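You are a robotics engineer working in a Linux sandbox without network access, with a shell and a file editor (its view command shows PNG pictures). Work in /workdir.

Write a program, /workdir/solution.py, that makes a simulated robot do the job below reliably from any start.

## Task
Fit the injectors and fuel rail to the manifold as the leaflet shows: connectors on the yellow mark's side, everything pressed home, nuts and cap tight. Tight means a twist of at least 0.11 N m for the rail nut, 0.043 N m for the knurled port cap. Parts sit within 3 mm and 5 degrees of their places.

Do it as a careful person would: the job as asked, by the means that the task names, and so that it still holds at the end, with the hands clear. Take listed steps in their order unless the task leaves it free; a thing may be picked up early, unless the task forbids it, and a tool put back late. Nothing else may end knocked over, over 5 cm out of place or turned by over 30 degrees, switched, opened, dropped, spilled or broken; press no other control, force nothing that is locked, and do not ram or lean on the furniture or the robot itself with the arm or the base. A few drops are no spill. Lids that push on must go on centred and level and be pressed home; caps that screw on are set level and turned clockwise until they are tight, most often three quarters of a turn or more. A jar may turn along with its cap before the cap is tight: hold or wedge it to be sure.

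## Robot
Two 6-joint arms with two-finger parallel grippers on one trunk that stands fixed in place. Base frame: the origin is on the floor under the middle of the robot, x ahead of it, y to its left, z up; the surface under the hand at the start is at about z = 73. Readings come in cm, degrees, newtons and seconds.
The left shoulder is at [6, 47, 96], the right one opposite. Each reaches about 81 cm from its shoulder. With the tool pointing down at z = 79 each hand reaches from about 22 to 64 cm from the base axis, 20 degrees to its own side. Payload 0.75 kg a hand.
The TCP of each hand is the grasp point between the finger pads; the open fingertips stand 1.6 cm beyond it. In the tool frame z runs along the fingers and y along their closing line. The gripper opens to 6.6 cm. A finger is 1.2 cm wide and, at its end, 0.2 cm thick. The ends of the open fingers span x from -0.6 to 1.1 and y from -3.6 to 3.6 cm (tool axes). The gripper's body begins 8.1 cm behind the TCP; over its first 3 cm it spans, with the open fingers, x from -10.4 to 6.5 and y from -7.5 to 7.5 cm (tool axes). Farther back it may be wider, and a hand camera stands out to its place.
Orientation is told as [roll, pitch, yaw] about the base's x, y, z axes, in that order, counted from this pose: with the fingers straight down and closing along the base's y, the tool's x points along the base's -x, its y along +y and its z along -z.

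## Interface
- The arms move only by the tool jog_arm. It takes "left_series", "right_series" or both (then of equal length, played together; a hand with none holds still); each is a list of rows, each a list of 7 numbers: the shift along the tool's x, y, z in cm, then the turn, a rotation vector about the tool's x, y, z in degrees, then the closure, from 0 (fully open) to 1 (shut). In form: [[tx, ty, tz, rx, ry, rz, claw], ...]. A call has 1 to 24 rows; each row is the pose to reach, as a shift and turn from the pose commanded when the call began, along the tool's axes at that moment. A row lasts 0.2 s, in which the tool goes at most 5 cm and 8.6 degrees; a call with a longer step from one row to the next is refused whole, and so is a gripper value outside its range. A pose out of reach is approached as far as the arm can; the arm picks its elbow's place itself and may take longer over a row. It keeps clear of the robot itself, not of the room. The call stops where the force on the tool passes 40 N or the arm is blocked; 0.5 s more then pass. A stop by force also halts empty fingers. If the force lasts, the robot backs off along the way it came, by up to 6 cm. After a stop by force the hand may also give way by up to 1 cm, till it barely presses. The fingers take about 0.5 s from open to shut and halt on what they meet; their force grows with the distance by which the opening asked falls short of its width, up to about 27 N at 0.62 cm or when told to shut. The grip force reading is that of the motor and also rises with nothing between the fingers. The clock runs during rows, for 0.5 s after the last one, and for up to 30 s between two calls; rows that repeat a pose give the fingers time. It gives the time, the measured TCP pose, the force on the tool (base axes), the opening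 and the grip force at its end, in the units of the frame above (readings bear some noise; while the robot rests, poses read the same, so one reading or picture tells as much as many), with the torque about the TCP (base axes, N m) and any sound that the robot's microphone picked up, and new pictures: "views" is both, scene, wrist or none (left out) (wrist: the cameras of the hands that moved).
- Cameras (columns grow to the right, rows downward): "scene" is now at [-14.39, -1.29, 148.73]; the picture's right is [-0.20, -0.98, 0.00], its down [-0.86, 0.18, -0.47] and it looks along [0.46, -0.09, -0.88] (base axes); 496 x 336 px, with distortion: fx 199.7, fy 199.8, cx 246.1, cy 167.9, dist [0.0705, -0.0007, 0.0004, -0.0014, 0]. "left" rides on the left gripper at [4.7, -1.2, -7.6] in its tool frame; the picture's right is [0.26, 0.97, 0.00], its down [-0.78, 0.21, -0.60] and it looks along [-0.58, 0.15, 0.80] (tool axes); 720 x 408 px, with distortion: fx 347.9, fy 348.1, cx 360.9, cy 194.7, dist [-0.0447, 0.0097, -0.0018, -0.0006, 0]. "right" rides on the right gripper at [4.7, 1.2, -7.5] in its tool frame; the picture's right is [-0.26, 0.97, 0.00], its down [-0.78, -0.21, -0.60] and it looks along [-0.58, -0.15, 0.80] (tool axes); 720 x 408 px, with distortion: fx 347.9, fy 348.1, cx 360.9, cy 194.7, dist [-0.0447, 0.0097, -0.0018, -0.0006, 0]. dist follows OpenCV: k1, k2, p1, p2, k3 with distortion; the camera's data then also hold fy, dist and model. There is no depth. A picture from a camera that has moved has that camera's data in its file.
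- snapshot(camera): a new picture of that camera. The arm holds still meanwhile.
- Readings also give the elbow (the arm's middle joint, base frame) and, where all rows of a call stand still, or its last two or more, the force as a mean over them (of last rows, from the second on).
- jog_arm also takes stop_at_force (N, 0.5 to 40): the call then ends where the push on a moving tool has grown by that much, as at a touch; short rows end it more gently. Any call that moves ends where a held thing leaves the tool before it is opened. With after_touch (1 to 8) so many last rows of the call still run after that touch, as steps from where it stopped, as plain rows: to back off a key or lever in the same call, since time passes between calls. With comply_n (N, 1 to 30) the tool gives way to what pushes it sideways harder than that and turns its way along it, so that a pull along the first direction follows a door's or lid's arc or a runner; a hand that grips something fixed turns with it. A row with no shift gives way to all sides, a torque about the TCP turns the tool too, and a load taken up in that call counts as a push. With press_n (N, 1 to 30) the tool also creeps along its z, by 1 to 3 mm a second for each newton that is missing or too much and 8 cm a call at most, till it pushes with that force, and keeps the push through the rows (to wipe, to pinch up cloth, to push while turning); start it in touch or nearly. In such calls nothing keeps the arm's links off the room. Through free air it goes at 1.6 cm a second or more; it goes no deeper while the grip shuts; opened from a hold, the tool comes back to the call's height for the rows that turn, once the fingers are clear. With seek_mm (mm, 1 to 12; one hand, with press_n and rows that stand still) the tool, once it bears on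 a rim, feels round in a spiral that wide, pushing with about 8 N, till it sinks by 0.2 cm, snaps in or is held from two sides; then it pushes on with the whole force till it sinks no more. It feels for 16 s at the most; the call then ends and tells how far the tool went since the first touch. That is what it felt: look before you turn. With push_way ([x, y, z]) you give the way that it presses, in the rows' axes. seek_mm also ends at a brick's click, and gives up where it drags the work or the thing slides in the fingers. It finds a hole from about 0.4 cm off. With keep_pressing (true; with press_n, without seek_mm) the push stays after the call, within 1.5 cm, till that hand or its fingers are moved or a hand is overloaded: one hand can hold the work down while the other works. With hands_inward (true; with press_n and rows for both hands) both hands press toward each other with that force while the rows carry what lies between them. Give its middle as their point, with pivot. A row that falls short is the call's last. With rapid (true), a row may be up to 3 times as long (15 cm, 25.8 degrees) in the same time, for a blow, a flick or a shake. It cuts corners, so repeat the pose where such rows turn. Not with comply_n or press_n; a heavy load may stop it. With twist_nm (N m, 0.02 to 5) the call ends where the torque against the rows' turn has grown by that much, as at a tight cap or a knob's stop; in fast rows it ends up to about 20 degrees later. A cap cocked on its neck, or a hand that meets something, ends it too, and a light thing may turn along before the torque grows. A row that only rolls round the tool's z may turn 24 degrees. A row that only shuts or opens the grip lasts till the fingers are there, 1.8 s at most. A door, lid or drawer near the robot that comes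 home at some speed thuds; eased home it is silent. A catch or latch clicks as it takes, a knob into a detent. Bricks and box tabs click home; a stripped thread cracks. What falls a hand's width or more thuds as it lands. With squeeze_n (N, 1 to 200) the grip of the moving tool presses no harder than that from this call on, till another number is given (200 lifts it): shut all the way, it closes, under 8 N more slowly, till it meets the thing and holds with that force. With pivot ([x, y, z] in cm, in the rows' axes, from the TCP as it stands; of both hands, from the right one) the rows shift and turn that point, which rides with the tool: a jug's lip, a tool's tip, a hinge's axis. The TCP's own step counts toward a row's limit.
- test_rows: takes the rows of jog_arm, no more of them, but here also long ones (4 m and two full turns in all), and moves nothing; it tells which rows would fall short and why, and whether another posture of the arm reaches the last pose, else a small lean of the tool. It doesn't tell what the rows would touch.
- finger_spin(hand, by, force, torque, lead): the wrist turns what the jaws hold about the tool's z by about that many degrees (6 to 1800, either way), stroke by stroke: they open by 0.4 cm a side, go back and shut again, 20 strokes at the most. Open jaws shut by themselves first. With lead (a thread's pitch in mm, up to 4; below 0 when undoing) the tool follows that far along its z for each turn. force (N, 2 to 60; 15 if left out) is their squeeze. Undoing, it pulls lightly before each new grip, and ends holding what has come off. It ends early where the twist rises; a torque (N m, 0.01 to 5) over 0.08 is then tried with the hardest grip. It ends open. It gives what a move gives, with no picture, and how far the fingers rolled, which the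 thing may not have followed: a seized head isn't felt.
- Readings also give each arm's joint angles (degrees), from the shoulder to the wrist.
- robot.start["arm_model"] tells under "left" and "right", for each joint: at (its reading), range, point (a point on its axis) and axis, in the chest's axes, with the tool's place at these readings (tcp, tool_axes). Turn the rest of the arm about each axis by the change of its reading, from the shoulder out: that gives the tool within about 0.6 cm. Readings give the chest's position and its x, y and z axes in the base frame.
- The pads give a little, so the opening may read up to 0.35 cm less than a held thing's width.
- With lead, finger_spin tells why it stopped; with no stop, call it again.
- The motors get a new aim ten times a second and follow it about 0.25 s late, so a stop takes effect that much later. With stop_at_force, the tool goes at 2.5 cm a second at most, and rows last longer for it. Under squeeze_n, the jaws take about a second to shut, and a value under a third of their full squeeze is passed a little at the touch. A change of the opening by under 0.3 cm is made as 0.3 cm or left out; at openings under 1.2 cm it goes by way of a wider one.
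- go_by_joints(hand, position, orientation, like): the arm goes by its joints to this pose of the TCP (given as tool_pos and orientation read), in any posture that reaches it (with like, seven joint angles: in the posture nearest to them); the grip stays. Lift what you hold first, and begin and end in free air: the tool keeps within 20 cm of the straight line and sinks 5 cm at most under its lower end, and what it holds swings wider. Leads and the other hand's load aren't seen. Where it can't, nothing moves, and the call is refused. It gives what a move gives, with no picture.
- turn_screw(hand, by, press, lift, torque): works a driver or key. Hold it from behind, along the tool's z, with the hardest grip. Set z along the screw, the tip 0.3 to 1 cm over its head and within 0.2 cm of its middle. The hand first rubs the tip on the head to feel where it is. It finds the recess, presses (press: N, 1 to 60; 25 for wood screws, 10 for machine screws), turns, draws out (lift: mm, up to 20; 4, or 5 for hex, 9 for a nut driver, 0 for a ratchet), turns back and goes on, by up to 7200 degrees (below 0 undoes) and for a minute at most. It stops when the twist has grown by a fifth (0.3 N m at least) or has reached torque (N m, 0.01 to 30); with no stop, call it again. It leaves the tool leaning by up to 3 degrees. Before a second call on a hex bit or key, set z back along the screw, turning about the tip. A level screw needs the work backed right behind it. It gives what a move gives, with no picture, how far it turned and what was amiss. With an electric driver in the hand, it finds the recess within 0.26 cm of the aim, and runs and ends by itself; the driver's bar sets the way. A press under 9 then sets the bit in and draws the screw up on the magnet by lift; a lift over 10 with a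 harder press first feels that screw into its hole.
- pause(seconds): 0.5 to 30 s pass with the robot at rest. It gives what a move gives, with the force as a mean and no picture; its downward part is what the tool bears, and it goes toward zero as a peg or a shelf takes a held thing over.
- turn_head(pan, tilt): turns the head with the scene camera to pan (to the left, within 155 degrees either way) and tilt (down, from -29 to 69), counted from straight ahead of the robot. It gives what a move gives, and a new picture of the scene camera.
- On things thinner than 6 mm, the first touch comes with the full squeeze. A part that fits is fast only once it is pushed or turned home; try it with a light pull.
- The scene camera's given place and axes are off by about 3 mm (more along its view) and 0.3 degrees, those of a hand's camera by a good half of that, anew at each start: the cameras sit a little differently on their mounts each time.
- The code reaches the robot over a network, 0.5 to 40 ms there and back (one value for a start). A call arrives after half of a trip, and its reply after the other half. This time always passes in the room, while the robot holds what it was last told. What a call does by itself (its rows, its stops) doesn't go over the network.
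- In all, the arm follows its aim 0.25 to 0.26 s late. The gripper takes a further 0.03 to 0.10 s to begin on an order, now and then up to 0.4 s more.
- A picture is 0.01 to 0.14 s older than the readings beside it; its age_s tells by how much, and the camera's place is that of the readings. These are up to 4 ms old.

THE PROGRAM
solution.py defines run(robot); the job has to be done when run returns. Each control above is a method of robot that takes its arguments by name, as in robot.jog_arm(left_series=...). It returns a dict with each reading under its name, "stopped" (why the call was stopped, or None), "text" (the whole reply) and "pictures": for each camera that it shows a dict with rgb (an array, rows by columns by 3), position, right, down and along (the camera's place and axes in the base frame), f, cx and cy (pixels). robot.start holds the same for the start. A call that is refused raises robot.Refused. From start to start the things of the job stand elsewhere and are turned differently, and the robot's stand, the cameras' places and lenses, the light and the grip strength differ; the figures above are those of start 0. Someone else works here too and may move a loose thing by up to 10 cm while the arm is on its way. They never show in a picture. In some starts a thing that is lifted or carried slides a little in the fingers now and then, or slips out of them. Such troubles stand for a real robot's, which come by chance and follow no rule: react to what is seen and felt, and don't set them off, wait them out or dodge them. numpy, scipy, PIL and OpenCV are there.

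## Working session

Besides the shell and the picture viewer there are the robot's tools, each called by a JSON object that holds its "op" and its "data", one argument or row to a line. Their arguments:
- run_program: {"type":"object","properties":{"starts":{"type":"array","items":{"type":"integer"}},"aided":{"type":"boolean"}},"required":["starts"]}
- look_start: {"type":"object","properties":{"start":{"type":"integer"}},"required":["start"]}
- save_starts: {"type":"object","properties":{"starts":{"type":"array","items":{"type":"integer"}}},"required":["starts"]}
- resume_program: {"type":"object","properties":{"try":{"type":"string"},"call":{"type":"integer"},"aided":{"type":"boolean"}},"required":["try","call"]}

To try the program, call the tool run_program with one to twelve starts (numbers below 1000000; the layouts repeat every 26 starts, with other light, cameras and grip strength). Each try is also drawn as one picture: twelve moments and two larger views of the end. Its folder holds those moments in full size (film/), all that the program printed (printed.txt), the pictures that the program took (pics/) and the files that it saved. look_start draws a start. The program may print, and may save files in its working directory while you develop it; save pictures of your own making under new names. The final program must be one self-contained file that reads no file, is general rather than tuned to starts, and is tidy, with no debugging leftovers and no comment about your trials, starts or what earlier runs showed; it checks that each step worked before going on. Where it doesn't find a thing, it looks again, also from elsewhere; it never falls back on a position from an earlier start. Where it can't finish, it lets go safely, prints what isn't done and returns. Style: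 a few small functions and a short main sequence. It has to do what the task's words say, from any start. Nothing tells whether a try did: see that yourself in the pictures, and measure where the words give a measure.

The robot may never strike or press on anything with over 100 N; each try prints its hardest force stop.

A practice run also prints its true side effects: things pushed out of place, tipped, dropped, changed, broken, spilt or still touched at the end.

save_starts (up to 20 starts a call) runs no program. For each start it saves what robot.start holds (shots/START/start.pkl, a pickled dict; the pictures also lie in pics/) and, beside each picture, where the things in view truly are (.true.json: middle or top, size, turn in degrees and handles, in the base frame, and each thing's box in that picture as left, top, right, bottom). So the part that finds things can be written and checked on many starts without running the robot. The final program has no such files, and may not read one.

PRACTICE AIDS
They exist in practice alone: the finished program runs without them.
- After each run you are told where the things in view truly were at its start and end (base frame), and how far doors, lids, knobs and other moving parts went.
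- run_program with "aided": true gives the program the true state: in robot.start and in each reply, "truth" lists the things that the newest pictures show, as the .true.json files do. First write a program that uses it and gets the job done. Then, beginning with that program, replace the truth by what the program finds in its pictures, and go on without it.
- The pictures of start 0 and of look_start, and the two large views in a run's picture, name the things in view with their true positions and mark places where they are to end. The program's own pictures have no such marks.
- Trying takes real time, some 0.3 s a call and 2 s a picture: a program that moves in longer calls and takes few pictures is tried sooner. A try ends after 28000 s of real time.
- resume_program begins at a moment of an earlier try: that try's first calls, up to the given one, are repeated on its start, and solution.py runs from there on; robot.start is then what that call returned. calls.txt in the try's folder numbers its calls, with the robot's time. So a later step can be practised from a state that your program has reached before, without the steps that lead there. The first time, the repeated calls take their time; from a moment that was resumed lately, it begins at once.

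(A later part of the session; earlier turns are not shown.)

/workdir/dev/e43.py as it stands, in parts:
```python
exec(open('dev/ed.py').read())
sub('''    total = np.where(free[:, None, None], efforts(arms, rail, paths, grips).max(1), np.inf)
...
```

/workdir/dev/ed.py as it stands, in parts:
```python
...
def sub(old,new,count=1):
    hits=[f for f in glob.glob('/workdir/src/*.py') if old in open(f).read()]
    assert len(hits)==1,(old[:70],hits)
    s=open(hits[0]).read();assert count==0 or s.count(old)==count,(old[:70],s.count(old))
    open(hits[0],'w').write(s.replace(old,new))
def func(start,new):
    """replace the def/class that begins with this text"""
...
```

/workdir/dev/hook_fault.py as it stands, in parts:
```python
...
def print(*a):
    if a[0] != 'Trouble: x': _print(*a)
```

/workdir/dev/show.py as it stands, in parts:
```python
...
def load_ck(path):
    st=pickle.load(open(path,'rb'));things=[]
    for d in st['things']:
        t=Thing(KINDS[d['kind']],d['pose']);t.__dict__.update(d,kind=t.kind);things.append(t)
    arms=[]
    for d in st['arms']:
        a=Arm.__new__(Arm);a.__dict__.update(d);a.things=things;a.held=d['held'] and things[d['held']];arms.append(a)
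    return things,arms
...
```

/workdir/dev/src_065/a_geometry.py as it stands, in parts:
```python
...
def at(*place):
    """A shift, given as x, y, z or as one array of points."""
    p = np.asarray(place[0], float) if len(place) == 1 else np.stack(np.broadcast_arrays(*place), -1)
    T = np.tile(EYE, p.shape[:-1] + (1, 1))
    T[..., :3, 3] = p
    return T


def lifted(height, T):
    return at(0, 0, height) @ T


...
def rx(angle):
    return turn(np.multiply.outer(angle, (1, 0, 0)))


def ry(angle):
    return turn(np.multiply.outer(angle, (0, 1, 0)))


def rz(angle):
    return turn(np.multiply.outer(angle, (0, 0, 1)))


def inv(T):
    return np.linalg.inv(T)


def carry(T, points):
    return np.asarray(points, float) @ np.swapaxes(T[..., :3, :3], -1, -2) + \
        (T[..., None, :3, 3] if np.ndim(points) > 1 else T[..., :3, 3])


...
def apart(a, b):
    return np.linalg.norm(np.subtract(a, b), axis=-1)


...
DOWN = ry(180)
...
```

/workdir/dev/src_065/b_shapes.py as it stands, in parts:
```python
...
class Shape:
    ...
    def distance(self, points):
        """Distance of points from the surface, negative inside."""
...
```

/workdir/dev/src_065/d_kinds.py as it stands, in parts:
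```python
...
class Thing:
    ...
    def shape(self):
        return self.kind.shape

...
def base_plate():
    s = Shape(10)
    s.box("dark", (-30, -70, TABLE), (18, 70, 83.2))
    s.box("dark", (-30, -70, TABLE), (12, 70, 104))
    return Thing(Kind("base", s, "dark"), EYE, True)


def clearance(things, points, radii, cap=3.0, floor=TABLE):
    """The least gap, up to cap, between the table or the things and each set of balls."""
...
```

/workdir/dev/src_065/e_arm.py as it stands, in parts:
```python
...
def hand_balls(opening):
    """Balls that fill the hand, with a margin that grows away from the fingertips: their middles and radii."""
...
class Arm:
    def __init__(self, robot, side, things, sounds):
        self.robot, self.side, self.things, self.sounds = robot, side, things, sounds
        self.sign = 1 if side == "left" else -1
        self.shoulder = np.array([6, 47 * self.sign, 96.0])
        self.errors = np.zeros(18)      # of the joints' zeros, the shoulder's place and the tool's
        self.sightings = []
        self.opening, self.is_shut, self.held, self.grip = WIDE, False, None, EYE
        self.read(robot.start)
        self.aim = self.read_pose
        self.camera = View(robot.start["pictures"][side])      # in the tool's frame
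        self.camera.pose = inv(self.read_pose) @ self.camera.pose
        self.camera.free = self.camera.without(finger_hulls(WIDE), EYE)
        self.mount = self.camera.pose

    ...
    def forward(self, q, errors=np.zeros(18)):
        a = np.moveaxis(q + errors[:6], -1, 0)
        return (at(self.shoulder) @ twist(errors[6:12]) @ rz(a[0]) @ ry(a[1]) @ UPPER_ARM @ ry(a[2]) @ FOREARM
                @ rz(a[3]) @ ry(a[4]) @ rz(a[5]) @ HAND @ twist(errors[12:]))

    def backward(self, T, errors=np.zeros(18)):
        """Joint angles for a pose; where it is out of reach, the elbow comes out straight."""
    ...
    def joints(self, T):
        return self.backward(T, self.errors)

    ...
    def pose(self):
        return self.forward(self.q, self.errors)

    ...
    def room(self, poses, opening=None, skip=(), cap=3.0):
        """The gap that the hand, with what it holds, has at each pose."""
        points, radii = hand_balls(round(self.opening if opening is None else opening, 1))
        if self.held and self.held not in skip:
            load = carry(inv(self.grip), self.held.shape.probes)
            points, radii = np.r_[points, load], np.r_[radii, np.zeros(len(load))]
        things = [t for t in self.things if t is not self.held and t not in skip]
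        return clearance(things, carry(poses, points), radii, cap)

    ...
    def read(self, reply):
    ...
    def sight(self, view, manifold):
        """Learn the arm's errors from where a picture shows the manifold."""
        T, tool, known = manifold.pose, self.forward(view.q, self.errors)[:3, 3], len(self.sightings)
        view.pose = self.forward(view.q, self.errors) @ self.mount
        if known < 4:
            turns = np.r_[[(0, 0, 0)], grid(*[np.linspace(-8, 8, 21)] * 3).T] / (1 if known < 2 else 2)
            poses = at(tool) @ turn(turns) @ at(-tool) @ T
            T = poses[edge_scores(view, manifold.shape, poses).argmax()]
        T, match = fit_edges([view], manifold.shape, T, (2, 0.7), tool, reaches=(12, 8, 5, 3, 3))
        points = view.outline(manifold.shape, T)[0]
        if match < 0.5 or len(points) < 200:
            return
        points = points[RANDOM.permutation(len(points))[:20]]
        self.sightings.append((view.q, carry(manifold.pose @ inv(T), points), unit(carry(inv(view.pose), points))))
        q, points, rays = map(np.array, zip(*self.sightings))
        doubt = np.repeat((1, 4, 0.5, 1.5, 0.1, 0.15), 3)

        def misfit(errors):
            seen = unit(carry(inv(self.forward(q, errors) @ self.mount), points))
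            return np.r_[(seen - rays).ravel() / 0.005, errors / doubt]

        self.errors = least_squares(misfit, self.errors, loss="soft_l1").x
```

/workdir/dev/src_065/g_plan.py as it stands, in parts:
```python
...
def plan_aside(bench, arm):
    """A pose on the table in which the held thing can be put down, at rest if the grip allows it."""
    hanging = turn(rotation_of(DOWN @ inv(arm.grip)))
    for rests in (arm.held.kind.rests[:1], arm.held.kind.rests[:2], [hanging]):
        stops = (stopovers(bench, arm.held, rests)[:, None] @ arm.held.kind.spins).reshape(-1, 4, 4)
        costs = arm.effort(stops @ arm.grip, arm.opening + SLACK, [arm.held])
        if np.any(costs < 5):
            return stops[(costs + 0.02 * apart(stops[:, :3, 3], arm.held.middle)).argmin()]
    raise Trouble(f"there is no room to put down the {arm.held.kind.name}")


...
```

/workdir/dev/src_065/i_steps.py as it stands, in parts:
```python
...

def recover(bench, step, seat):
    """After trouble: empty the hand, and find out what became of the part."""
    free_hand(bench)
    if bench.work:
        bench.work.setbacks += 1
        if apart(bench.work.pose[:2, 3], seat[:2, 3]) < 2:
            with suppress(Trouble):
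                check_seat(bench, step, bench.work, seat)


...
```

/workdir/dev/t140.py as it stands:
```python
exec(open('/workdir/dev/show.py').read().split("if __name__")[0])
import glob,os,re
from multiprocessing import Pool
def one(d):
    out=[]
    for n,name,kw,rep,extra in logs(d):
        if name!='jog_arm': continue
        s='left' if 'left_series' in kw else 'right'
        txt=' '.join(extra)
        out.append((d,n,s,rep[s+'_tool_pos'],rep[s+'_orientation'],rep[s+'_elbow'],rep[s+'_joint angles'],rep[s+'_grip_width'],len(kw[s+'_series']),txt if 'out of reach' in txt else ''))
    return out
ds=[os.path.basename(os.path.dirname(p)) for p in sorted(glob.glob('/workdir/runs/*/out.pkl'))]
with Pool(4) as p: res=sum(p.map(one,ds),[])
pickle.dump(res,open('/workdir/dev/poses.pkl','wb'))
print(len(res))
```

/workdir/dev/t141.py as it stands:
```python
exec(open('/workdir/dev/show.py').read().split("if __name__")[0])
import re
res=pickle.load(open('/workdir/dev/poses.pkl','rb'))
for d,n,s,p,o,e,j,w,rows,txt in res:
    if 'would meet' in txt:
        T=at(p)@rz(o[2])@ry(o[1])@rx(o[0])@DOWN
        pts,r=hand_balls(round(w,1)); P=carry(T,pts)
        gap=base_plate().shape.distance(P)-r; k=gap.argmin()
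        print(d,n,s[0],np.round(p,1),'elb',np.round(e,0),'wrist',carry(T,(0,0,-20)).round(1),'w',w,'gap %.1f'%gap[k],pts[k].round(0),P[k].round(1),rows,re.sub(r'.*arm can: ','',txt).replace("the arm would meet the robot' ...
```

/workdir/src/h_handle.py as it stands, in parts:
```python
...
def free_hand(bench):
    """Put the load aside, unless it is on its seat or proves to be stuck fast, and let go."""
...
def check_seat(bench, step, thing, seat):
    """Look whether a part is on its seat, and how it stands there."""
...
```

```bash
cd /workdir; sed -i 's/    for n,name,kw,rep,extra in logs(d):/    try: L=logs(d)\n    except Exception: return []\n    for n,name,kw,rep,extra in L:/' dev/t140.py; time python3 dev/t140.py && python3 dev/t141.py
```

```text
122530
029_start22 40 l [16.8 48.2 98.5] elb [ -7.  64. 118.] wrist [ 11.3  40.1 115.9] w 6.55 gap -3.0 [ 2. -5. -6.] [ 10.4  46.3 102.4] 13 3 (row 13: ; short by 0.6 cm and 0.0 degrees)
029_start26 1690 l [17.1 43.  93. ] elb [-15.  47. 118.] wrist [ 14.   46.9 112.4] w 6.61 gap -3.3 [-1. -6. -9.] [ 10.8  48.7 100. ] 8  8 (row 8: ; short by 0.6 cm and 6.0 degrees)
029_start26 1844 l [17.2 50.5 92.9] elb [ -6.  44. 124.] wrist [ 21.3  50.2 112.5] w 6.61 gap -1.1 [ 1. -6. -9.] [ 13.   48.3 102.9] 12  3 (row 3: ; short by 0.4 cm and 9.0 degrees)
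029_start26 1846 l [17.2 50.5 92.9] elb [ -6.  45. 124.] wrist [ 21.3  50.2 112.5] w 6.61 gap -1.2 [ 1. -6. -9.] [ 12.9  48.3 102.9] 10  1 (row 1: ; short by 0.1 cm and 6.0 degrees)
029_start26 1847 l [16.9 50.5 93.2] elb [ -6.  44. 124.] wrist [ 21.   50.5 112.8] w 6.61 gap -1.5 [ 1. -6. -9.] [ 12.6  48.5 103.1] 7  5 (row 5: ; short by 1.3 cm and 3.0 degrees)
029_start26 1848 l [16.8 50.7 93.2] elb [ -6.  44. 124.] wrist [ 20.9  51.  112.8] w 6.61 gap -1.5 [ 1. -6. -9.] [ 12.6  48.7 103.3] 7  5 (row 5: ; short by 1.5 cm and 4.0 degrees)
029_start26 1849 l [16.8 50.3 93.2] elb [ -6.  44. 124.] wrist [ 20.8  50.5 112.8] w 6.61 gap -1.6 [ 1. -6. -9.] [ 12.5  48.3 103.2] 7  5 (row 5: ; short by 0.9 cm and 2.0 degrees)
029_start26 1850 l [17.7 50.2 92.8] elb [ -6.  45. 124.] wrist [ 21.4  50.  112.5] w 6.61 gap -0.9 [ 1. -6. -9.] [ 13.2  48.1 102.7] 7  5 (row 5: ; short by 0.5 cm and 1.0 degrees)
029_start26 1851 l [16.8 50.4 93.3] elb [ -6.  44. 124.] wrist [ 20.6  50.9 112.9] w 6.61 gap -1.6 [ 1. -6. -9.] [ 12.5  48.5 103.2] 6  4 (row 4: ; short by 1.2 cm and 3.0 degrees)
034_start17 867 r [25.9  1.  76.5] elb [ 15. -23. 112.] wrist [24.4  1.3 96.5] w 3.19 gap -0.3 [-1.  6. -9.] [18.7  2.  84.9] 4  4 (row 4: ; short by 0.5 cm and 0.0 degrees)
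034_start17 868 r [25.8  1.  76.5] elb [ 15. -23. 112.] wrist [24.3  1.1 96.4] w 3.19 gap -0.4 [-1.  6. -9.] [18.6  1.9 84.8] 4  4 (row 4: ; short by 0.4 cm and 0.0 degrees)
034_start17 869 r [26.   1.  76.6] elb [ 15. -23. 112.] wrist [24.3  1.  96.5] w 3.19 gap -0.2 [-1.  6. -9.] [18.8  1.8 84.9] 4  4 (row 4: ; short by 0.3 cm and 0.0 degrees)
034_start8 1135 r [ 26.4 -33.6  76.3] elb [ 16. -36. 123.] wrist [ 23.3 -27.3  95.1] w 2.56 gap -1.4 [ -9.   1. -11.] [ 19.6 -22.8  83.6] 1  1 (row 1: ; short by 1.2 cm and 0.0 degrees)
034_start8 1136 r [ 26.4 -33.6  76.3] elb [ 16. -36. 123.] wrist [ 23.3 -27.3  95.1] w 2.56 gap -1.4 [ -9.   1. -11.] [ 19.6 -22.8  83.6] 2  2 (row 2: ; short by 0.6 cm and 0.0 degrees)
034_start8 1139 r [ 26.7 -34.   75.2] elb [ 17. -35. 122.] wrist [ 23.3 -27.8  94. ] w 2.56 gap -1.2 [ -9.   1. -11.] [ 19.8 -23.1  82.6] 4  3 (row 3: ; short by 0.5 cm and 1.0 degrees)
034_start8 1140 r [ 26.7 -34.   75.2] elb [ 17. -35. 122.] wrist [ 23.3 -27.8  94. ] w 2.56 gap -1.2 [ -9.   1. -11.] [ 19.8 -23.1  82.6] 4  1 (row 1: ; short by 0.5 cm and 1.0 degrees)
034_start8 1141 r [ 26.6 -34.4  75.7] elb [ 16. -36. 123.] wrist [ 23.2 -28.4  94.4] w 2.56 gap -1.2 [-1.  6. -9.] [ 18.8 -33.8  83.6] 4  3 (row 3: ; short by 0.3 cm and 0.0 degrees)
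034_start8 1142 r [ 26.6 -34.6  75.8] elb [ 16. -36. 123.] wrist [ 23.1 -28.5  94.5] w 2.56 gap -1.2 [-1.  6. -9.] [ 18.8 -33.9  83.6] 4  4 (row 4: ; short by 0.4 cm and 0.0 degrees)
034_start8 1143 r [ 26.5 -34.6  75.9] elb [ 16. -36. 123.] wrist [ 23.  -28.7  94.7] w 2.56 gap -1.2 [-1.  6. -9.] [ 18.7 -34.   83.7] 4  4 (row 4: ; short by 0.5 cm and 1.0 degrees)
038_start50 624 r [27.4  5.9 78.3] elb [ 12. -23. 114.] wrist [17.1 -0.6 94.2] w 2.26 gap -1.3 [ 5.  1. -8.] [18.7  2.5 81.6] 12 2 (row 12: ; short by 1.0 cm and 1.0 degrees)
038_start50 718 l [24.9  7.6 76.1] elb [ 16.  27. 117.] wrist [25.2  8.7 96. ] w 2.7 gap -0.2 [ 1.  6. -9.] [18.5  8.9 85. ] 1  1 (row 1: ; short by 0.3 cm and 0.0 degrees)
038_start50 719 l [24.9  7.3 75.9] elb [ 16.  27. 117.] wrist [25.   8.7 95.9] w 2.7 gap -0.5 [ 1.  6. -9.] [18.4  8.8 84.8] 4  4 (row 4: ; short by 0.6 cm and 0.0 degrees)
038_start50 720 l [24.7  7.3 75.9] elb [ 16.  27. 117.] wrist [24.8  8.8 95.8] w 2.7 gap -0.6 [-1.  6. -9.] [18.6 10.4 84.6] 4  4 (row 4: ; short by 0.8 cm and 0.0 degrees)
038_start50 721 l [24.2  7.3 76.1] elb [ 15.  28. 118.] wrist [24.4  9.  96.1] w 2.7 gap -0.4 [-1.  6. -9.] [18.2 10.5 84.8] 4  4 (row 4: ; short by 0.4 cm and 0.0 degrees)
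038_start50 1059 l [25.4 20.6 79.9] elb [ 11.  35. 124.] wrist [15.9 21.6 97.5] w 3.39 gap -1.5 [  0.   0. -21.] [15.5 21.7 98.3] 3  3 (row 3: ; short by 1.6 cm and 1.0 degrees)
038_start50 1062 l [25.4 20.6 79.9] elb [ 11.  35. 124.] wrist [16.  21.6 97.5] w 3.39 gap -1.5 [  0.   0. -21.] [15.5 21.7 98.3] 3  2 (row 2: ; short by 1.1 cm and 0.0 degrees)
038_start50 1063 l [25.5 20.5 80. ] elb [ 11.  35. 124.] wrist [16.  21.6 97.6] w 3.39 gap -1.5 [  0.   0. -21.] [15.5 21.7 98.4] 3  3 (row 3: ; short by 1.5 cm and 0.0 degrees)
038_start50 1064 l [25.5 20.5 80. ] elb [ 11.  35. 124.] wrist [16.  21.6 97.6] w 3.39 gap -1.5 [  0.   0. -21.] [15.5 21.7 98.4] 4  1 (row 1: ; short by 0.6 cm and 1.0 degrees)
038_start50 1065 l [25.5 20.5 80. ] elb [ 11.  35. 124.] wrist [16.  21.6 97.6] w 3.39 gap -1.5 [  0.   0. -21.] [15.5 21.7 98.4] 4  1 (row 1: ; short by 1.6 cm and 1.0 degrees)
038_start50 1066 l [25.5 20.6 79.9] elb [ 11.  35. 124.] wrist [16.  21.7 97.5] w 3.39 gap -1.5 [  0.   0. -21.] [15.5 21.7 98.3] 4  1 (row 1: ; short by 0.4 cm and 1.0 degrees)
038_start50 1067 l [25.9 20.3 80. ] elb [ 11.  35. 124.] wrist [16.2 21.7 97.4] w 3.39 gap -1.3 [  0.   0. -21.] [15.7 21.8 98.3] 4  3 (row 3: ; short by 0.6 cm and 1.0 degrees)
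038_start50 1068 l [26.2 20.2 80.1] elb [ 11.  35. 124.] wrist [16.1 21.8 97.4] w 3.39 gap -1.4 [  0.   0. -21.] [15.6 21.9 98.2] 4  3 (row 3: ; short by 0.4 cm and 0.0 degrees)
038_start50 1069 l [25.9 20.4 80.3] elb [ 11.  35. 124.] wrist [15.7 22.3 97.3] w 3.39 gap -1.8 [  0.   0. -21.] [15.2 22.4 98.2] 4  3 (row 3: ; short by 0.3 cm and 0.0 degrees)
038_start50 1070 l [26.  20.5 80.2] elb [ 11.  35. 124.] wrist [15.7 22.3 97.3] w 3.39 gap -1.8 [  0.   0. -21.] [15.2 22.4 98.1] 4  1 (row 1: ; short by 0.8 cm and 1.0 degrees)
038_start50 1071 l [26.  20.5 80.2] elb [ 11.  35. 124.] wrist [15.7 22.3 97.3] w 3.39 gap -1.8 [  0.   0. -21.] [15.2 22.4 98.1] 4  1 (row 1: ; short by 2.2 cm and 1.0 degrees)
038_start50 1072 l [26.  20.5 80.2] elb [ 11.  35. 124.] wrist [15.7 22.3 97.3] w 3.39 gap -1.8 [  0.   0. -21.] [15.2 22.4 98.1] 4  1 (row 1: ; short by 0.7 cm and 1.0 degrees)
038_start50 1073 l [26.  20.5 80.2] elb [ 11.  35. 124.] wrist [15.7 22.3 97.3] w 3.39 gap -1.8 [  0.   0. -21.] [15.2 22.4 98.1] 4  1 (row 1: ; short by 0.4 cm and 1.0 degrees)
038_start50 1074 l [26.  20.3 80.2] elb [ 11.  35. 124.] wrist [15.6 22.6 97.2] w 3.39 gap -1.9 [  0.   0. -21.] [15.1 22.7 98. ] 4  3 (row 3: ; short by 0.7 cm and 1.0 degrees)
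038_start50 1513 r [28.6  9.4 78. ] elb [ 12. -22. 112.] wrist [17.2 -2.2 89.7] w 5.1 gap -1.1 [ 1.  6. -9.] [18.9  8.9 83.3] 15 5 (row 15: ; short by 0.4 cm and 0.0 degrees)
039_start55 1001 r [ 24.7 -15.5  76.5] elb [ 15. -31. 121.] wrist [ 24.  -16.   96.5] w 3.2 gap -0.2 [ 1.  6. -9.] [ 17.8 -15.5  85.1] 4  4 (row 4: ; short by 0.8 cm and 1.0 degrees)
039_start55 1002 r [ 24.8 -15.5  76.6] elb [ 15. -31. 121.] wrist [ 24.  -16.1  96.6] w 3.2 gap -0.0 [ 1.  6. -9.] [ 17.9 -15.5  85.3] 4  4 (row 4: ; short by 0.4 cm and 0.0 degrees)
039_start55 1003 r [ 24.8 -15.4  76.7] elb [ 15. -31. 121.] wrist [ 23.9 -16.2  96.6] w 3.2 gap -0.0 [ 1.  6. -9.] [ 17.8 -15.5  85.3] 4  4 (row 4: ; short by 0.5 cm and 1.0 degrees)
039_start66 559 r [27.5  8.  78.3] elb [ 12. -22. 113.] wrist [17.6  0.4 93.9] w 2.3 gap -1.2 [ 1.  6. -9.] [18.2  8.7 84.1] 13 3 (row 13: ; short by 0.6 cm and 0.0 degrees)
041_start69 955 r [26.  -1.8 77. ] elb [ 15. -23. 112.] wrist [24.2  1.4 96.6] w 3.18 gap -0.2 [-1.  6. -9.] [18.7  0.5 85. ] 2  1 (row 1: ; short by 0.7 cm and 0.0 degrees)
041_start69 956 r [26.  -1.8 76.9] elb [ 15. -23. 112.] wrist [24.2  1.4 96.6] w 3.18 gap -0.2 [-1.  6. -9.] [18.7  0.4 85. ] 2  2 (row 2: ; short by 0.8 cm and 1.0 degrees)
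041_start69 957 r [26.  -1.8 76.7] elb [ 15. -23. 112.] wrist [24.   1.  96.4] w 3.18 gap -0.5 [-1.  6. -9.] [18.6  0.3 84.7] 4  4 (row 4: ; short by 0.3 cm and 0.0 degrees)
041_start69 958 r [25.8 -2.2 76. ] elb [ 15. -23. 112.] wrist [23.9  0.6 95.7] w 3.18 gap -1.2 [-1.  6. -9.] [18.4 -0.2 84. ] 4  3 (row 3: ; short by 0.5 cm and 0.0 degrees)
041_start69 960 r [25.9 -2.1 76.7] elb [ 15. -23. 113.] wrist [23.9  0.5 96.4] w 3.18 gap -0.5 [-1.  6. -9.] [18.5 -0.1 84.7] 4  4 (row 4: ; short by 0.3 cm and 0.0 degrees)
041_start69 961 r [25.8 -2.  76.7] elb [ 15. -23. 113.] wrist [23.9  0.5 96.4] w 3.18 gap -0.5 [-1.  6. -9.] [18.5  0.1 84.7] 4  4 (row 4: ; short by 0.5 cm and 0.0 degrees)
041_start69 962 r [25.8 -1.8 76.4] elb [ 15. -23. 113.] wrist [24.   0.5 96.1] w 3.18 gap -0.7 [-1.  6. -9.] [18.5  0.1 84.5] 2  2 (row 2: ; short by 0.5 cm and 0.0 degrees)
041_start69 963 r [26.  -2.2 76.1] elb [ 15. -23. 113.] wrist [24.2  0.4 95.8] w 3.18 gap -0.9 [-1.  6. -9.] [18.7 -0.2 84.2] 4  4 (row 4: ; short by 0.6 cm and 0.0 degrees)
041_start69 964 r [26.  -2.1 76.1] elb [ 15. -23. 112.] wrist [24.1  0.4 95.8] w 3.18 gap -1.0 [-1.  6. -9.] [18.7 -0.1 84.1] 4  3 (row 3: ; short by 0.4 cm and 0.0 degrees)
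041_start69 965 r [25.9 -2.  76. ] elb [ 15. -23. 112.] wrist [24.2  0.4 95.8] w 3.18 gap -1.0 [-1.  6. -9.] [18.7 -0.  84.1] 4  4 (row 4: ; short by 0.5 cm and 0.0 degrees)
041_start69 966 r [25.9 -2.  75.9] elb [ 15. -23. 112.] wrist [24.2  0.3 95.7] w 3.18 gap -1.0 [-1.  6. -9.] [18.7 -0.  84. ] 4  4 (row 4: ; short by 0.3 cm and 0.0 degrees)
041_start69 1056 r [27.8 12.6 76.2] elb [ 13. -20. 108.] wrist [20.2  5.2 93.2] w 1.32 gap -1.0 [ 1.  6. -9.] [19.1 13.1 83. ] 4  4 (row 4: ; short by 0.5 cm and 0.0 degrees)
041_start69 1057 r [27.7 12.4 76.2] elb [ 13. -20. 108.] wrist [20.1  5.1 93.2] w 1.32 gap -1.0 [ 1.  6. -9.] [19.1 12.9 83. ] 4  4 (row 4: ; short by 0.3 cm and 0.0 degrees)
041_start69 1060 r [27.8 12.7 76.1] elb [ 13. -20. 108.] wrist [20.1  5.3 93.1] w 1.32 gap -1.0 [ 1.  6. -9.] [19.1 13.1 82.9] 2  1 (row 1: ; short by 0.4 cm and 0.0 degrees)
049_start107 1059 r [ 24.8 -15.6  76.6] elb [ 15. -31. 121.] wrist [ 24.1 -16.   96.6] w 3.18 gap -0.0 [ 1.  6. -9.] [ 17.9 -15.6  85.3] 4  4 (row 4: ; short by 0.7 cm and 1.0 degrees)
049_start107 1060 r [ 24.7 -15.5  76.7] elb [ 15. -32. 121.] wrist [ 23.9 -16.2  96.6] w 3.18 gap 0.0 [ 1.  6. -9.] [ 17.8 -15.5  85.3] 4  4 (row 4: ; short by 0.6 cm and 1.0 degrees)
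049_start107 1061 r [ 24.7 -15.5  76.7] elb [ 15. -32. 121.] wrist [ 23.8 -16.3  96.6] w 3.18 gap -0.0 [ 1.  6. -9.] [ 17.8 -15.6  85.3] 4  4 (row 4: ; short by 0.4 cm and 0.0 degrees)
064_start225 907 r [ 22.7 -24.6  80.8] elb [ 14. -41. 125.] wrist [ 26.1 -31.2  99.4] w 2.29 gap 1.5 [ 1.  2. -4.] [ 20.6 -26.9  84.2] 9  5 (row 5: ; short by 0.5 cm and 8.0 degrees)
064_start225 913 r [ 24.8 -28.2  79.7] elb [ 14. -43. 125.] wrist [ 22.  -38.1  96.8] w 2.29 gap -0.0 [ 5.  1. -8.] [ 19.6 -35.2  84.3] 20 0 (row 20: ; short by 1.0 cm and 2.0 degrees)
064_start225 919 r [ 25.  -26.4  76.6] elb [ 18. -39. 123.] wrist [ 22.3 -36.2  93.8] w 2.29 gap -0.2 [ 5.  1. -8.] [ 19.8 -33.3  81.3] 2  2 (row 2: ; short by 1.1 cm and 1.0 degrees)
064_start225 920 r [ 25.  -26.4  76.5] elb [ 18. -39. 123.] wrist [ 22.4 -36.2  93.7] w 2.29 gap -0.2 [ 5.  1. -8.] [ 19.8 -33.3  81.3] 2  2 (row 2: ; short by 1.4 cm and 1.0 degrees)
064_start225 921 r [ 25.  -26.4  76.5] elb [ 18. -39. 123.] wrist [ 22.4 -36.2  93.7] w 2.29 gap -0.2 [ 5.  1. -8.] [ 19.8 -33.3  81.3] 4  1 (row 1: ; short by 0.3 cm and 1.0 degrees)
064_start225 929 r [ 24.6 -28.9  79.9] elb [ 13. -43. 125.] wrist [ 21.5 -39.   96.9] w 2.21 gap -0.3 [ 5.  1. -8.] [ 19.2 -35.8  84.5] 18 8 (row 18: ; short by 0.8 cm and 2.0 degrees)
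064_start225 935 r [ 25.5 -26.5  76.2] elb [ 18. -39. 123.] wrist [ 22.5 -36.5  93.3] w 2.21 gap -0.3 [ 1.  6. -9.] [ 18.7 -27.5  84.9] 2  2 (row 2: ; short by 1.0 cm and 1.0 degrees)
064_start225 936 r [ 25.4 -26.5  76.2] elb [ 18. -39. 123.] wrist [ 22.5 -36.5  93.3] w 2.21 gap -0.3 [ 1.  6. -9.] [ 18.7 -27.5  84.9] 2  2 (row 2: ; short by 0.6 cm and 1.0 degrees)
064_start225 937 r [ 25.4 -26.6  76.3] elb [ 18. -39. 123.] wrist [ 22.3 -36.4  93.5] w 2.21 gap -0.2 [ 1.  6. -9.] [ 18.6 -27.5  85. ] 4  3 (row 3: ; short by 0.5 cm and 1.0 degrees)
064_start225 1167 r [25.5 -2.3 76.7] elb [ 15. -24. 114.] wrist [24.1 -1.8 96.7] w 3.17 gap -0.2 [-1.  6. -9.] [18.4 -1.3 85.1] 2  2 (row 2: ; short by 0.4 cm and 0.0 degrees)
064_start225 1168 r [25.8 -2.1 76.7] elb [ 15. -24. 114.] wrist [24.3 -1.7 96.6] w 3.17 gap -0.2 [-1.  6. -9.] [18.6 -1.1 85. ] 4  4 (row 4: ; short by 0.4 cm and 0.0 degrees)
064_start225 1169 r [25.6 -1.9 76.8] elb [ 15. -24. 114.] wrist [24.  -1.7 96.7] w 3.17 gap -0.2 [-1.  6. -9.] [18.4 -1.  85.1] 4  4 (row 4: ; short by 0.6 cm and 1.0 degrees)
064_start225 1170 r [26.  -2.  76.8] elb [ 15. -24. 114.] wrist [24.3 -1.8 96.7] w 3.17 gap -0.1 [-1.  6. -9.] [18.7 -1.1 85.1] 4  4 (row 4: ; short by 0.4 cm and 0.0 degrees)
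064_start225 1172 r [25.8 -2.  76.8] elb [ 15. -24. 115.] wrist [24.  -2.2 96.8] w 3.17 gap -0.1 [-1.  6. -9.] [18.5 -1.3 85.1] 4  4 (row 4: ; short by 0.5 cm and 0.0 degrees)
064_start225 1473 r [27.7 10.6 75.5] elb [ 14. -21. 110.] wrist [21.6  2.8 92.9] w 1.33 gap -0.9 [ 1.  6. -9.] [19.2 10.1 82.6] 2  2 (row 2: ; short by 0.6 cm and 0.0 degrees)
real	0m7.544s
user	0m12.922s
sys	0m0.692s
```

```bash
cd /workdir; cat > dev/t142.py <<'EOF'
exec(open('/workdir/dev/show.py').read().split("if __name__")[0])
B=base_plate()
def gap(p,o,w):
    T=at(p)@rz(o[2])@ry(o[1])@rx(o[0])@DOWN
    pts,r=hand_balls(round(w,1)); P=carry(T,pts)
    g=B.shape.distance(P)-r; k=g.argmin(); return g[k],pts[k].round(1),P[k].round(1)
print(gap([25.24, -13.45, 78.35],[8.7, -28.9, -93.8],1.7))
res=pickle.load(open('/workdir/dev/poses.pkl','rb'))
ok=[(gap(p,o,w),d,n) for d,n,s,p,o,e,j,w,rows,txt in res if not txt and p[0]<31]
ok.sort(key=lambda a:a[0][0])
seen={}
for g,d,n in ok:
    if g[0]<0.3 and seen.setdefault((d,n//30),0)==0: seen[d,n//30]=1; print(d,n,round(g[0],1),g[1],g[2])
import glob
# offsets read-true near the body
for f in sorted(glob.glob('/workdir/runs/06[46]*/')):
    ck=sorted(glob.glob(f+'ck_*.pkl'))[0]
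    things,arms=load_ck(ck)
    out=[]
    for a in arms:
        T=at(27,0,76)@rz(np.array([0,90,180,270]))@DOWN
        R=a.forward(a.joints(T))
        d=carry(R,(0,0,-9))-carry(T,(0,0,-9))
        out.append(str(d.mean(0).round(1))+'±'+str(d.std(0).round(1)))
    print(f[-13:],*out)
EOF
python3 dev/t142.py; sed -n 100,145p src/d_kinds.py
```

```text
(np.float64(-0.39873920167626276), array([ 0.6, -6.5, -8.9]), array([17.8, -8.6, 84.9]))
029_start8 85 -12.8 [ -9.4  -1.  -11.3] [  2.2 -37.1  93.9]
029_start26 1700 -11.2 [ -9.4  -1.  -11.3] [ 1.5 30.3 95.8]
029_start5 1032 -9.0 [ -9.4   1.  -11.3] [ 6.  34.1 94. ]
029_start5 276 -8.8 [ -9.4   1.  -11.3] [ 6.2 20.2 91. ]
029_start26 863 -7.7 [ 0.6 -6.5 -8.9] [  6.4 -12.2  93.7]
029_start12 1345 -7.5 [ -9.4   1.  -11.3] [ 7.5 34.1 94.6]
029_start5 387 -7.2 [ 5.4 -1.2 -8.2] [ 6.8 -7.1 95.9]
029_start12 1547 -7.0 [-1.  -6.5 -8.9] [ 7.1  7.  98. ]
029_start5 345 -5.7 [ 5.4  1.2 -8.2] [ 8.3 -0.7 98.9]
029_start5 710 -5.4 [ 5.4  1.2 -8.2] [  8.6 -41.9  99.7]
029_start26 1720 -4.8 [ 1.5 -4.6 -3.6] [ 8.5 36.7 99.9]
029_start5 505 -4.5 [ 5.4 -1.2 -8.2] [  8.9 -24.4 101.5]
029_start26 1554 -4.3 [ 5.4  1.2 -8.2] [  5.1  30.6 101.7]
029_start26 1669 -4.2 [-1.  -6.5 -8.9] [ 9.9 31.4 98.7]
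029_start8 290 -4.0 [ -9.4  -1.  -11.3] [11.   0.3 92. ]
029_start1 91 -3.8 [ 5.4  1.2 -8.2] [ 10.2 -40.8  99. ]
038_start50 1077 -3.7 [  0.   0. -21.] [ 13.3  24.6 103.2]
029_start26 1841 -3.3 [ -9.4  -1.  -11.3] [ 11.7  39.  102.2]
029_start5 864 -3.2 [  0.   0. -21.] [ 13.8 -11.9 103. ]
029_start5 882 -3.0 [  0.   0. -21.] [ 14.  -11.2 103. ]
029_start4 711 -3.0 [  0.   0. -21.] [ 14.    6.8 102.3]
029_start4 641 -2.9 [  0.   0. -21.] [ 14.1   6.5 102.4]
029_start8 51 -2.9 [  0.   0. -21.] [ 13.8 -34.7 105.1]
029_start5 809 -2.8 [  0.   0. -21.] [ 14.2 -11.4 102.9]
029_start5 544 -2.8 [ -9.4  -1.  -11.3] [  5.2  30.3 104.2]
029_start12 54 -2.7 [  0.   0. -21.] [ 14.1 -34.1 104.8]
029_start4 804 -2.0 [  0.   0. -21.] [ 15.   -6.  102.3]
029_start12 789 -1.5 [ -9.4   1.  -11.3] [ 13.5 -30.4 102.6]
034_start8 1138 -1.3 [ -9.4   1.  -11.3] [ 19.7 -23.1  82.6]
034_start8 1145 -1.2 [-1.   6.5 -8.9] [ 18.7 -33.9  83.7]
038_start42 445 -1.1 [ 0.6  6.5 -8.9] [19.  10.6 80.9]
064_start225 1470 -1.1 [ 0.6  6.5 -8.9] [19.  10.1 82.7]
041_start69 1063 -1.0 [ 0.6  6.5 -8.9] [19.1 13.3 83. ]
041_start69 968 -1.0 [-1.   6.5 -8.9] [18.7 -0.1 84.1]
029_start5 39 -0.9 [ 5.4  1.2 -8.2] [ 11.2  25.3 105.1]
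038_start50 741 -0.8 [ 0.6  6.5 -8.9] [18.9 13.1 84.1]
029_start5 901 -0.8 [ 5.4  1.2 -8.2] [ 11.3  27.1 105.2]
039_start68 419 -0.8 [ 0.6  6.5 -8.9] [19.3 10.6 83.4]
049_start116 263 -0.8 [ -9.4  -1.  -11.3] [20.2  1.5 80.4]
029_start26 1649 -0.8 [ 0.6  6.5 -8.9] [13.3 36.8 99.9]
041_start59 781 -0.8 [ 0.6  6.5 -8.9] [18.5  6.  84.4]
029_start26 1825 -0.7 [ -9.4   1.  -11.3] [14.3 58.6 93.2]
039_start68 422 -0.7 [ 0.6  6.5 -8.9] [19.4 11.5 82.3]
049_start120 1066 -0.7 [ -7.    1.  -11.3] [17.  -3.  85.5]
041_start69 1461 -0.6 [ -9.4  -1.  -11.3] [20.4 -6.7 81.1]
041_start63 824 -0.6 [ 0.6  6.5 -8.9] [19.1 14.  84.3]
064_start225 1465 -0.6 [ 0.6  6.5 -8.9] [19.5  9.1 82.6]
029_start8 303 -0.5 [ 0.6 -6.5 -8.9] [19.6 -0.  83.4]
049_start110 1581 -0.5 [ 0.6  6.5 -8.9] [19.6 -7.9 81.8]
041_start69 959 -0.5 [-1.   6.5 -8.9] [18.6 -0.1 84.7]
034_start17 872 -0.5 [-1.   6.5 -8.9] [18.6  1.7 84.7]
029_start8 236 -0.4 [ 0.6 -6.5 -8.9] [19.6  6.1 83.5]
041_start62 470 -0.4 [ 0.6  6.5 -8.9] [19.7 -2.3 81.7]
064_start225 1171 -0.4 [-1.   6.5 -8.9] [18.7 -1.2 84.8]
038_start50 1516 -0.4 [  0.   0. -18.] [20.5  0.7 87.1]
034_start20 1004 -0.4 [-1.   6.5 -8.9] [ 18.8 -14.8  84.7]
041_start63 574 -0.4 [ 0.6  6.5 -8.9] [19.7 11.8 83.5]
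056_start216 1201 -0.4 [-1.   6.5 -8.9] [ 19.7 -31.5  82.6]
056_start216 1199 -0.3 [-1.   6.5 -8.9] [ 19.8 -31.5  83.2]
029_start12 1368 -0.3 [ 0.6 -6.5 -8.9] [ 13.5 -10.8 105. ]
039_start56 400 -0.3 [-1.  -6.5 -8.9] [19.8  3.2 83. ]
041_start65 859 -0.3 [ 5.4  1.2 -8.2] [19.7  0.7 82.5]
064_start225 916 -0.3 [ 5.4  1.2 -8.2] [ 19.7 -33.6  81.7]
041_start72 920 -0.2 [-1.   6.5 -8.9] [ 18.7 -18.6  84.9]
064_start225 932 -0.2 [ 5.4  1.2 -8.2] [ 19.8 -33.9  81.6]
041_start62 481 -0.2 [-1.   6.5 -8.9] [19.9  3.  80.5]
038_start38 274 -0.2 [ -9.4  -1.  -11.3] [20.8  0.9 80.4]
029_start5 664 -0.2 [ 5.4 -1.2 -8.2] [ 11.2 -24.4 105.8]
039_start66 562 -0.2 [ 0.6  6.5 -8.9] [19.9 10.3 82.5]
034_start8 404 -0.2 [-1.  -6.5 -8.9] [19.9  5.6 82.9]
036_start38 706 -0.1 [ 5.4  1.2 -8.2] [19.9  5.  82.3]
034_start17 866 -0.1 [-1.   6.5 -8.9] [18.8  1.8 85. ]
049_start107 1062 -0.1 [ 0.6  6.5 -8.9] [ 17.8 -15.7  85.2]
064_start222 584 -0.1 [ 0.6  6.5 -8.9] [19.5  6.3 84.6]
064_start227 688 -0.1 [ 5.4  1.2 -8.2] [19.9  2.4 81.5]
038_start32 830 -0.0 [ 0.6  6.5 -8.9] [19.6  9.8 84.5]
032_start2 585 -0.0 [  0.   0. -21.] [17.  -0.1 92.8]
041_start63 315 -0.0 [ -9.4  -1.  -11.3] [19.5 -7.  85.8]
064_start222 460 -0.0 [ 0.6  6.5 -8.9] [20.1  6.  83.2]
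056_start219 875 -0.0 [ 5.4  1.2 -8.2] [20.   8.7 83. ]
039_start55 1006 0.0 [ 0.6  6.5 -8.9] [ 17.7 -15.7  85.3]
049_start110 848 0.0 [ 0.6  6.5 -8.9] [19.6  9.1 84.6]
038_start33 427 0.1 [ 5.4  1.2 -8.2] [20.   0.7 83.5]
049_start44 664 0.1 [ 0.6  6.5 -8.9] [19.9 11.6 84.2]
032_start8 332 0.1 [-1.  -6.5 -8.9] [20.2  3.  83. ]
029_start5 1095 0.1 [ 5.4  1.2 -8.2] [ 13.8  -1.6 105.1]
042_start79 701 0.1 [ 0.6  6.5 -8.9] [19.5 13.5 84.9]
033_start7 445 0.1 [ 5.4  1.2 -8.2] [20.1  0.5 83.7]
056_start212 1523 0.2 [ 0.6  6.5 -8.9] [20.1  4.2 83.9]
041_start65 1009 0.2 [ 0.6  6.5 -8.9] [ 20.3 -21.   83.2]
041_start59 456 0.2 [ 5.4  1.2 -8.2] [20.2 -0.2 82.3]
029_start5 775 0.2 [ -9.4  -1.  -11.3] [ 15.2  39.7 104.4]
032_start24 1301 0.2 [  0.   0. -21.] [17.2 -7.5 92.4]
038_start50 634 0.3 [  0.    0.  -15.5] [21.3  3.4 87.3]
056_start215 450 0.3 [ 5.4  1.2 -8.2] [20.3  0.1 82.6]
056_start215 732 0.3 [ 5.4  1.2 -8.2] [20.3  3.5 82.9]
032_start8 327 0.3 [-1.  -6.5 -8.9] [20.   2.2 84.5]
042_start85 442 0.3 [ 5.4  1.2 -8.2] [20.3  0.6 83.6]
064_start221/ [-0.7 -0.5 -0.2]±[0. 0. 0.] [-1.1  0.1 -0.1]±[0. 0. 0.]
064_start222/ [0.6 1.  0.3]±[0. 0. 0.] [-0.2  0.7 -0. ]±[0. 0. 0.]
064_start223/ [-0.5 -0.6 -0.3]±[0. 0. 0.] [-0.5  0.3 -0.4]±[0. 0. 0.]
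064_start224/ [-0.6  0.1 -0.4]±[0.1 0.1 0. ] [-0.6  1.2 -0.4]±[0. 0. 0.]
064_start225/ [ 0.9  0.3 -0.1]±[0.1 0.1 0. ] [-0.9  0.2 -0.4]±[0.1 0.1 0. ]
064_start226/ [-0.7 -1.  -0.3]±[0. 0. 0.] [ 0.2 -0.7 -0.2]±[0. 0. 0.]
064_start227/ [-0.1  0.  -0.2]±[0. 0. 0.] [ 0.1 -0.6 -0.1]±[0. 0. 0.]
064_start229/ [ 0.4  0.6 -0.1]±[0. 0. 0.] [ 0.   0.2 -0.5]±[0.1 0.1 0. ]
064_start230/ [ 0.1  0.  -0.2]±[0. 0. 0.] [ 0.6  0.1 -0.1]±[0. 0. 0.]
064_start231/ [-0.1 -0.  -0.2]±[0. 0. 0.] [0.3 0.  0.1]±[0. 0. 0.]
064_start232/ [ 0.1 -0.5  0.1]±[0. 0. 0.] [-0.4  0.  -0. ]±[0. 0. 0.]
066_start240/ [-1.6 -0.5 -0.5]±[0.1 0.1 0. ] [-0.5  0.  -0.1]±[0. 0. 0.]

@dataclass(eq=False)
class Thing:
    kind: Kind
    pose: np.ndarray
    fitted: bool = False
    setbacks: int = 0

    @property
    def shape(self):
        return self.kind.shape

    @property
    def middle(self):
        return carry(self.pose, self.shape.middle)


def base_plate():
    s = Shape(10)
    s.box("dark", (-30, -70, TABLE), (18, 70, 83.2))
    s.box("dark", (-30, -70, TABLE), (12, 70, 104))
    return Thing(Kind("base", s, "dark"), EYE, True)


def clearance(things, points, radii, cap=3.0, floor=TABLE):
    """The least gap, up to cap, between the table or the things and each set of balls."""
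    if len(points) > 500:
        return np.concatenate([clearance(things, half, radii, cap, floor) for half in np.array_split(points, 2)])
    gaps = np.minimum(points[..., 2] - floor, cap + radii)
    columns = np.moveaxis(points, -1, 0).copy()
    low, high = columns - (cap + radii), columns + (cap + radii)
    for thing in things:
        corners = carry(thing.pose, thing.shape.corners)[..., None, None]
        near = ((high > corners.min(0)) & (low < corners.max(0))).all(0)
        if near.any():
            gaps[near] = np.minimum(gaps[near], thing.shape.distance(carry(inv(thing.pose), points[near])))
    return (gaps - radii).min(-1)


def share_of(colour, views, masks, points):
    """For each set of points, the share of their sightings that has this colour."""
    total = count = 0
    for view, mask in zip(views, masks):
        v, u, seen = view.cells(view.project(points))
        weights = seen * mask[v, u] / apart(points, view.eye) * 40
        total += (weights * cv2.dilate(view.shows(colour), np.ones((5, 5)))[v, u]).mean(-1)
```

```bash
cd /workdir; cat dev/ed.py; cat > /tmp/e1.py <<'EOF'
exec(open('dev/ed.py').read())
sub('''        self.sightings = []
        self.opening, self.is_shut''','''        self.sightings = []
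        self.keep_out = base_plate()        # the robot's body, where this arm's readings put it
        self.opening, self.is_shut''')
sub('''        things = [t for t in self.things if t is not self.held and t not in skip]
        return clearance(things, carry(poses, points), radii, cap)''','''        things = [t for t in self.things if t is not self.held and t not in skip]
        return clearance([self.keep_out, *things], carry(poses, points), radii, cap)''')
sub('''        self.errors = least_squares(misfit, self.errors, loss="soft_l1").x
''','''        self.errors = least_squares(misfit, self.errors, loss="soft_l1").x
        by_body = at(26, 0, 77) @ DOWN
        self.keep_out.pose = lifted(0.4, self.forward(self.backward(by_body), self.errors) @ inv(by_body))
''')
sub('''        if np.any(costs < 5):
            return stops[(costs + 0.02 * apart(stops[:, :3, 3], arm.held.middle)).argmin()]''','''        if np.any(costs < 5):
            detours = np.abs(apart(stops[:, :3, 3], arm.held.middle) - 6 * arm.held.setbacks)
            return stops[(costs + 0.02 * detours).argmin()]''')
sub('''    """A pose on the table in which the held thing can be put down, at rest if the grip allows it."""''',
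    '''    """A pose in which to put the held thing down, at rest if the grip allows it; after setbacks, farther off."""''')
func("def recover", '''def recover(bench, step, seat):
    """After trouble: empty the hand, and find out what became of the part."""
    for thing in {bench.work, bench.busy.held} - {None}:
        thing.setbacks += 1
    free_hand(bench)
    if bench.work and apart(bench.work.pose[:2, 3], seat[:2, 3]) < 2:
        with suppress(Trouble):
            check_seat(bench, step, bench.work, seat)
''')
EOF
python3 /tmp/e1.py; diff -r dev/src_065 src; sed -n 1,106p src/a_geometry.py
```

```text
import glob
def sub(old,new,count=1):
    hits=[f for f in glob.glob('/workdir/src/*.py') if old in open(f).read()]
    assert len(hits)==1,(old[:70],hits)
    s=open(hits[0]).read();assert count==0 or s.count(old)==count,(old[:70],s.count(old))
    open(hits[0],'w').write(s.replace(old,new))
def func(start,new):
    """replace the def/class that begins with this text"""
    hits=[f for f in glob.glob('/workdir/src/*.py') if start in open(f).read()]
    assert len(hits)==1,(start,hits)
    L=open(hits[0]).read().split('\n');i=next(k for k,l in enumerate(L) if start in l)
    ind=len(L[i])-len(L[i].lstrip());j=i+1
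    while j<len(L) and (not L[j].strip() or len(L[j])-len(L[j].lstrip())>ind): j+=1
    while not L[j-1].strip(): j-=1
    if not new.strip():
        while j<len(L) and not L[j].strip(): j+=1
    open(hits[0],'w').write('\n'.join(L[:i]+(new.strip('\n').split('\n') if new.strip() else [])+L[j:]))
diff -r dev/src_065/e_arm.py src/e_arm.py
51a52
>         self.keep_out = base_plate()        # the robot's body, where this arm's readings put it
109c110
<         return clearance(things, carry(poses, points), radii, cap)
---
>         return clearance([self.keep_out, *things], carry(poses, points), radii, cap)
383a385,386
>         by_body = at(26, 0, 77) @ DOWN
>         self.keep_out.pose = lifted(0.4, self.forward(self.backward(by_body), self.errors) @ inv(by_body))
diff -r dev/src_065/g_plan.py src/g_plan.py
166c166
<     """A pose on the table in which the held thing can be put down, at rest if the grip allows it."""
---
>     """A pose in which to put the held thing down, at rest if the grip allows it; after setbacks, farther off."""
172c172,173
<             return stops[(costs + 0.02 * apart(stops[:, :3, 3], arm.held.middle)).argmin()]
---
>             detours = np.abs(apart(stops[:, :3, 3], arm.held.middle) - 6 * arm.held.setbacks)
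>             return stops[(costs + 0.02 * detours).argmin()]
diff -r dev/src_065/i_steps.py src/i_steps.py
31a32,33
>     for thing in {bench.work, bench.busy.held} - {None}:
>         thing.setbacks += 1
33,37c35,37
<     if bench.work:
<         bench.work.setbacks += 1
<         if apart(bench.work.pose[:2, 3], seat[:2, 3]) < 2:
<             with suppress(Trouble):
<                 check_seat(bench, step, bench.work, seat)
---
>     if bench.work and apart(bench.work.pose[:2, 3], seat[:2, 3]) < 2:
>         with suppress(Trouble):
>             check_seat(bench, step, bench.work, seat)
"""Fit seals, injectors, spacers, rail, nuts, regulator and cap to the manifold.

Lengths are in cm and angles in degrees. A pose is a 4 x 4 matrix, and most helpers take
whole stacks of them. Every part is found by fitting a model of it to the pictures.
"""
from contextlib import suppress
from dataclasses import dataclass
from functools import cached_property, lru_cache, partial
from itertools import islice, product
from typing import Callable

import cv2
import numpy as np
from scipy.optimize import least_squares
from scipy.spatial.transform import Rotation

TABLE = 73.0
UP = np.array([0.0, 0.0, 1.0])
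EYE = np.eye(4)
RANDOM = np.random.default_rng(0)


class Trouble(Exception):
    """A step did not work out."""


# ---------------------------------------------------------------- poses

def unit(v):
    return v / np.linalg.norm(v, axis=-1, keepdims=True)


def at(*place):
    """A shift, given as x, y, z or as one array of points."""
    p = np.asarray(place[0], float) if len(place) == 1 else np.stack(np.broadcast_arrays(*place), -1)
    T = np.tile(EYE, p.shape[:-1] + (1, 1))
    T[..., :3, 3] = p
    return T


def lifted(height, T):
    return at(0, 0, height) @ T


def turn(vector):
    """A turn, given as a rotation vector."""
    vector = np.asarray(vector, float)
    T = at(np.zeros(vector.shape))
    R = Rotation.from_rotvec(vector.reshape(-1, 3), degrees=True).as_matrix()
    T[..., :3, :3] = R.reshape(vector.shape + (3,))
    return T


def rx(angle):
    return turn(np.multiply.outer(angle, (1, 0, 0)))


def ry(angle):
    return turn(np.multiply.outer(angle, (0, 1, 0)))


def rz(angle):
    return turn(np.multiply.outer(angle, (0, 0, 1)))


def inv(T):
    return np.linalg.inv(T)


def carry(T, points):
    return np.asarray(points, float) @ np.swapaxes(T[..., :3, :3], -1, -2) + \
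        (T[..., None, :3, 3] if np.ndim(points) > 1 else T[..., :3, 3])


def twist(x, pivot=(0, 0, 0)):
    """A turn by x[:3] about the pivot, then a shift by x[3:]."""
    return at(pivot + x[..., 3:]) @ turn(x[..., :3]) @ at(np.negative(pivot))


def rotation_of(T):
    return Rotation.from_matrix(T[..., :3, :3]).as_rotvec(degrees=True)


def yaw_of(T):
    return np.degrees(np.arctan2(T[..., 1, 0], T[..., 0, 0]))


def tilt_of(T):
    return np.degrees(np.arccos(np.clip(T[..., 2, 2], -1, 1)))


def apart(a, b):
    return np.linalg.norm(np.subtract(a, b), axis=-1)


def score_of(fit):
    return fit[1]


def grid(*axes):
    """All combinations of the given values, one column for each."""
    return np.array(list(product(*axes)), float).T


DOWN = ry(180)
SPINS = rz(np.arange(0, -360, -15))
```

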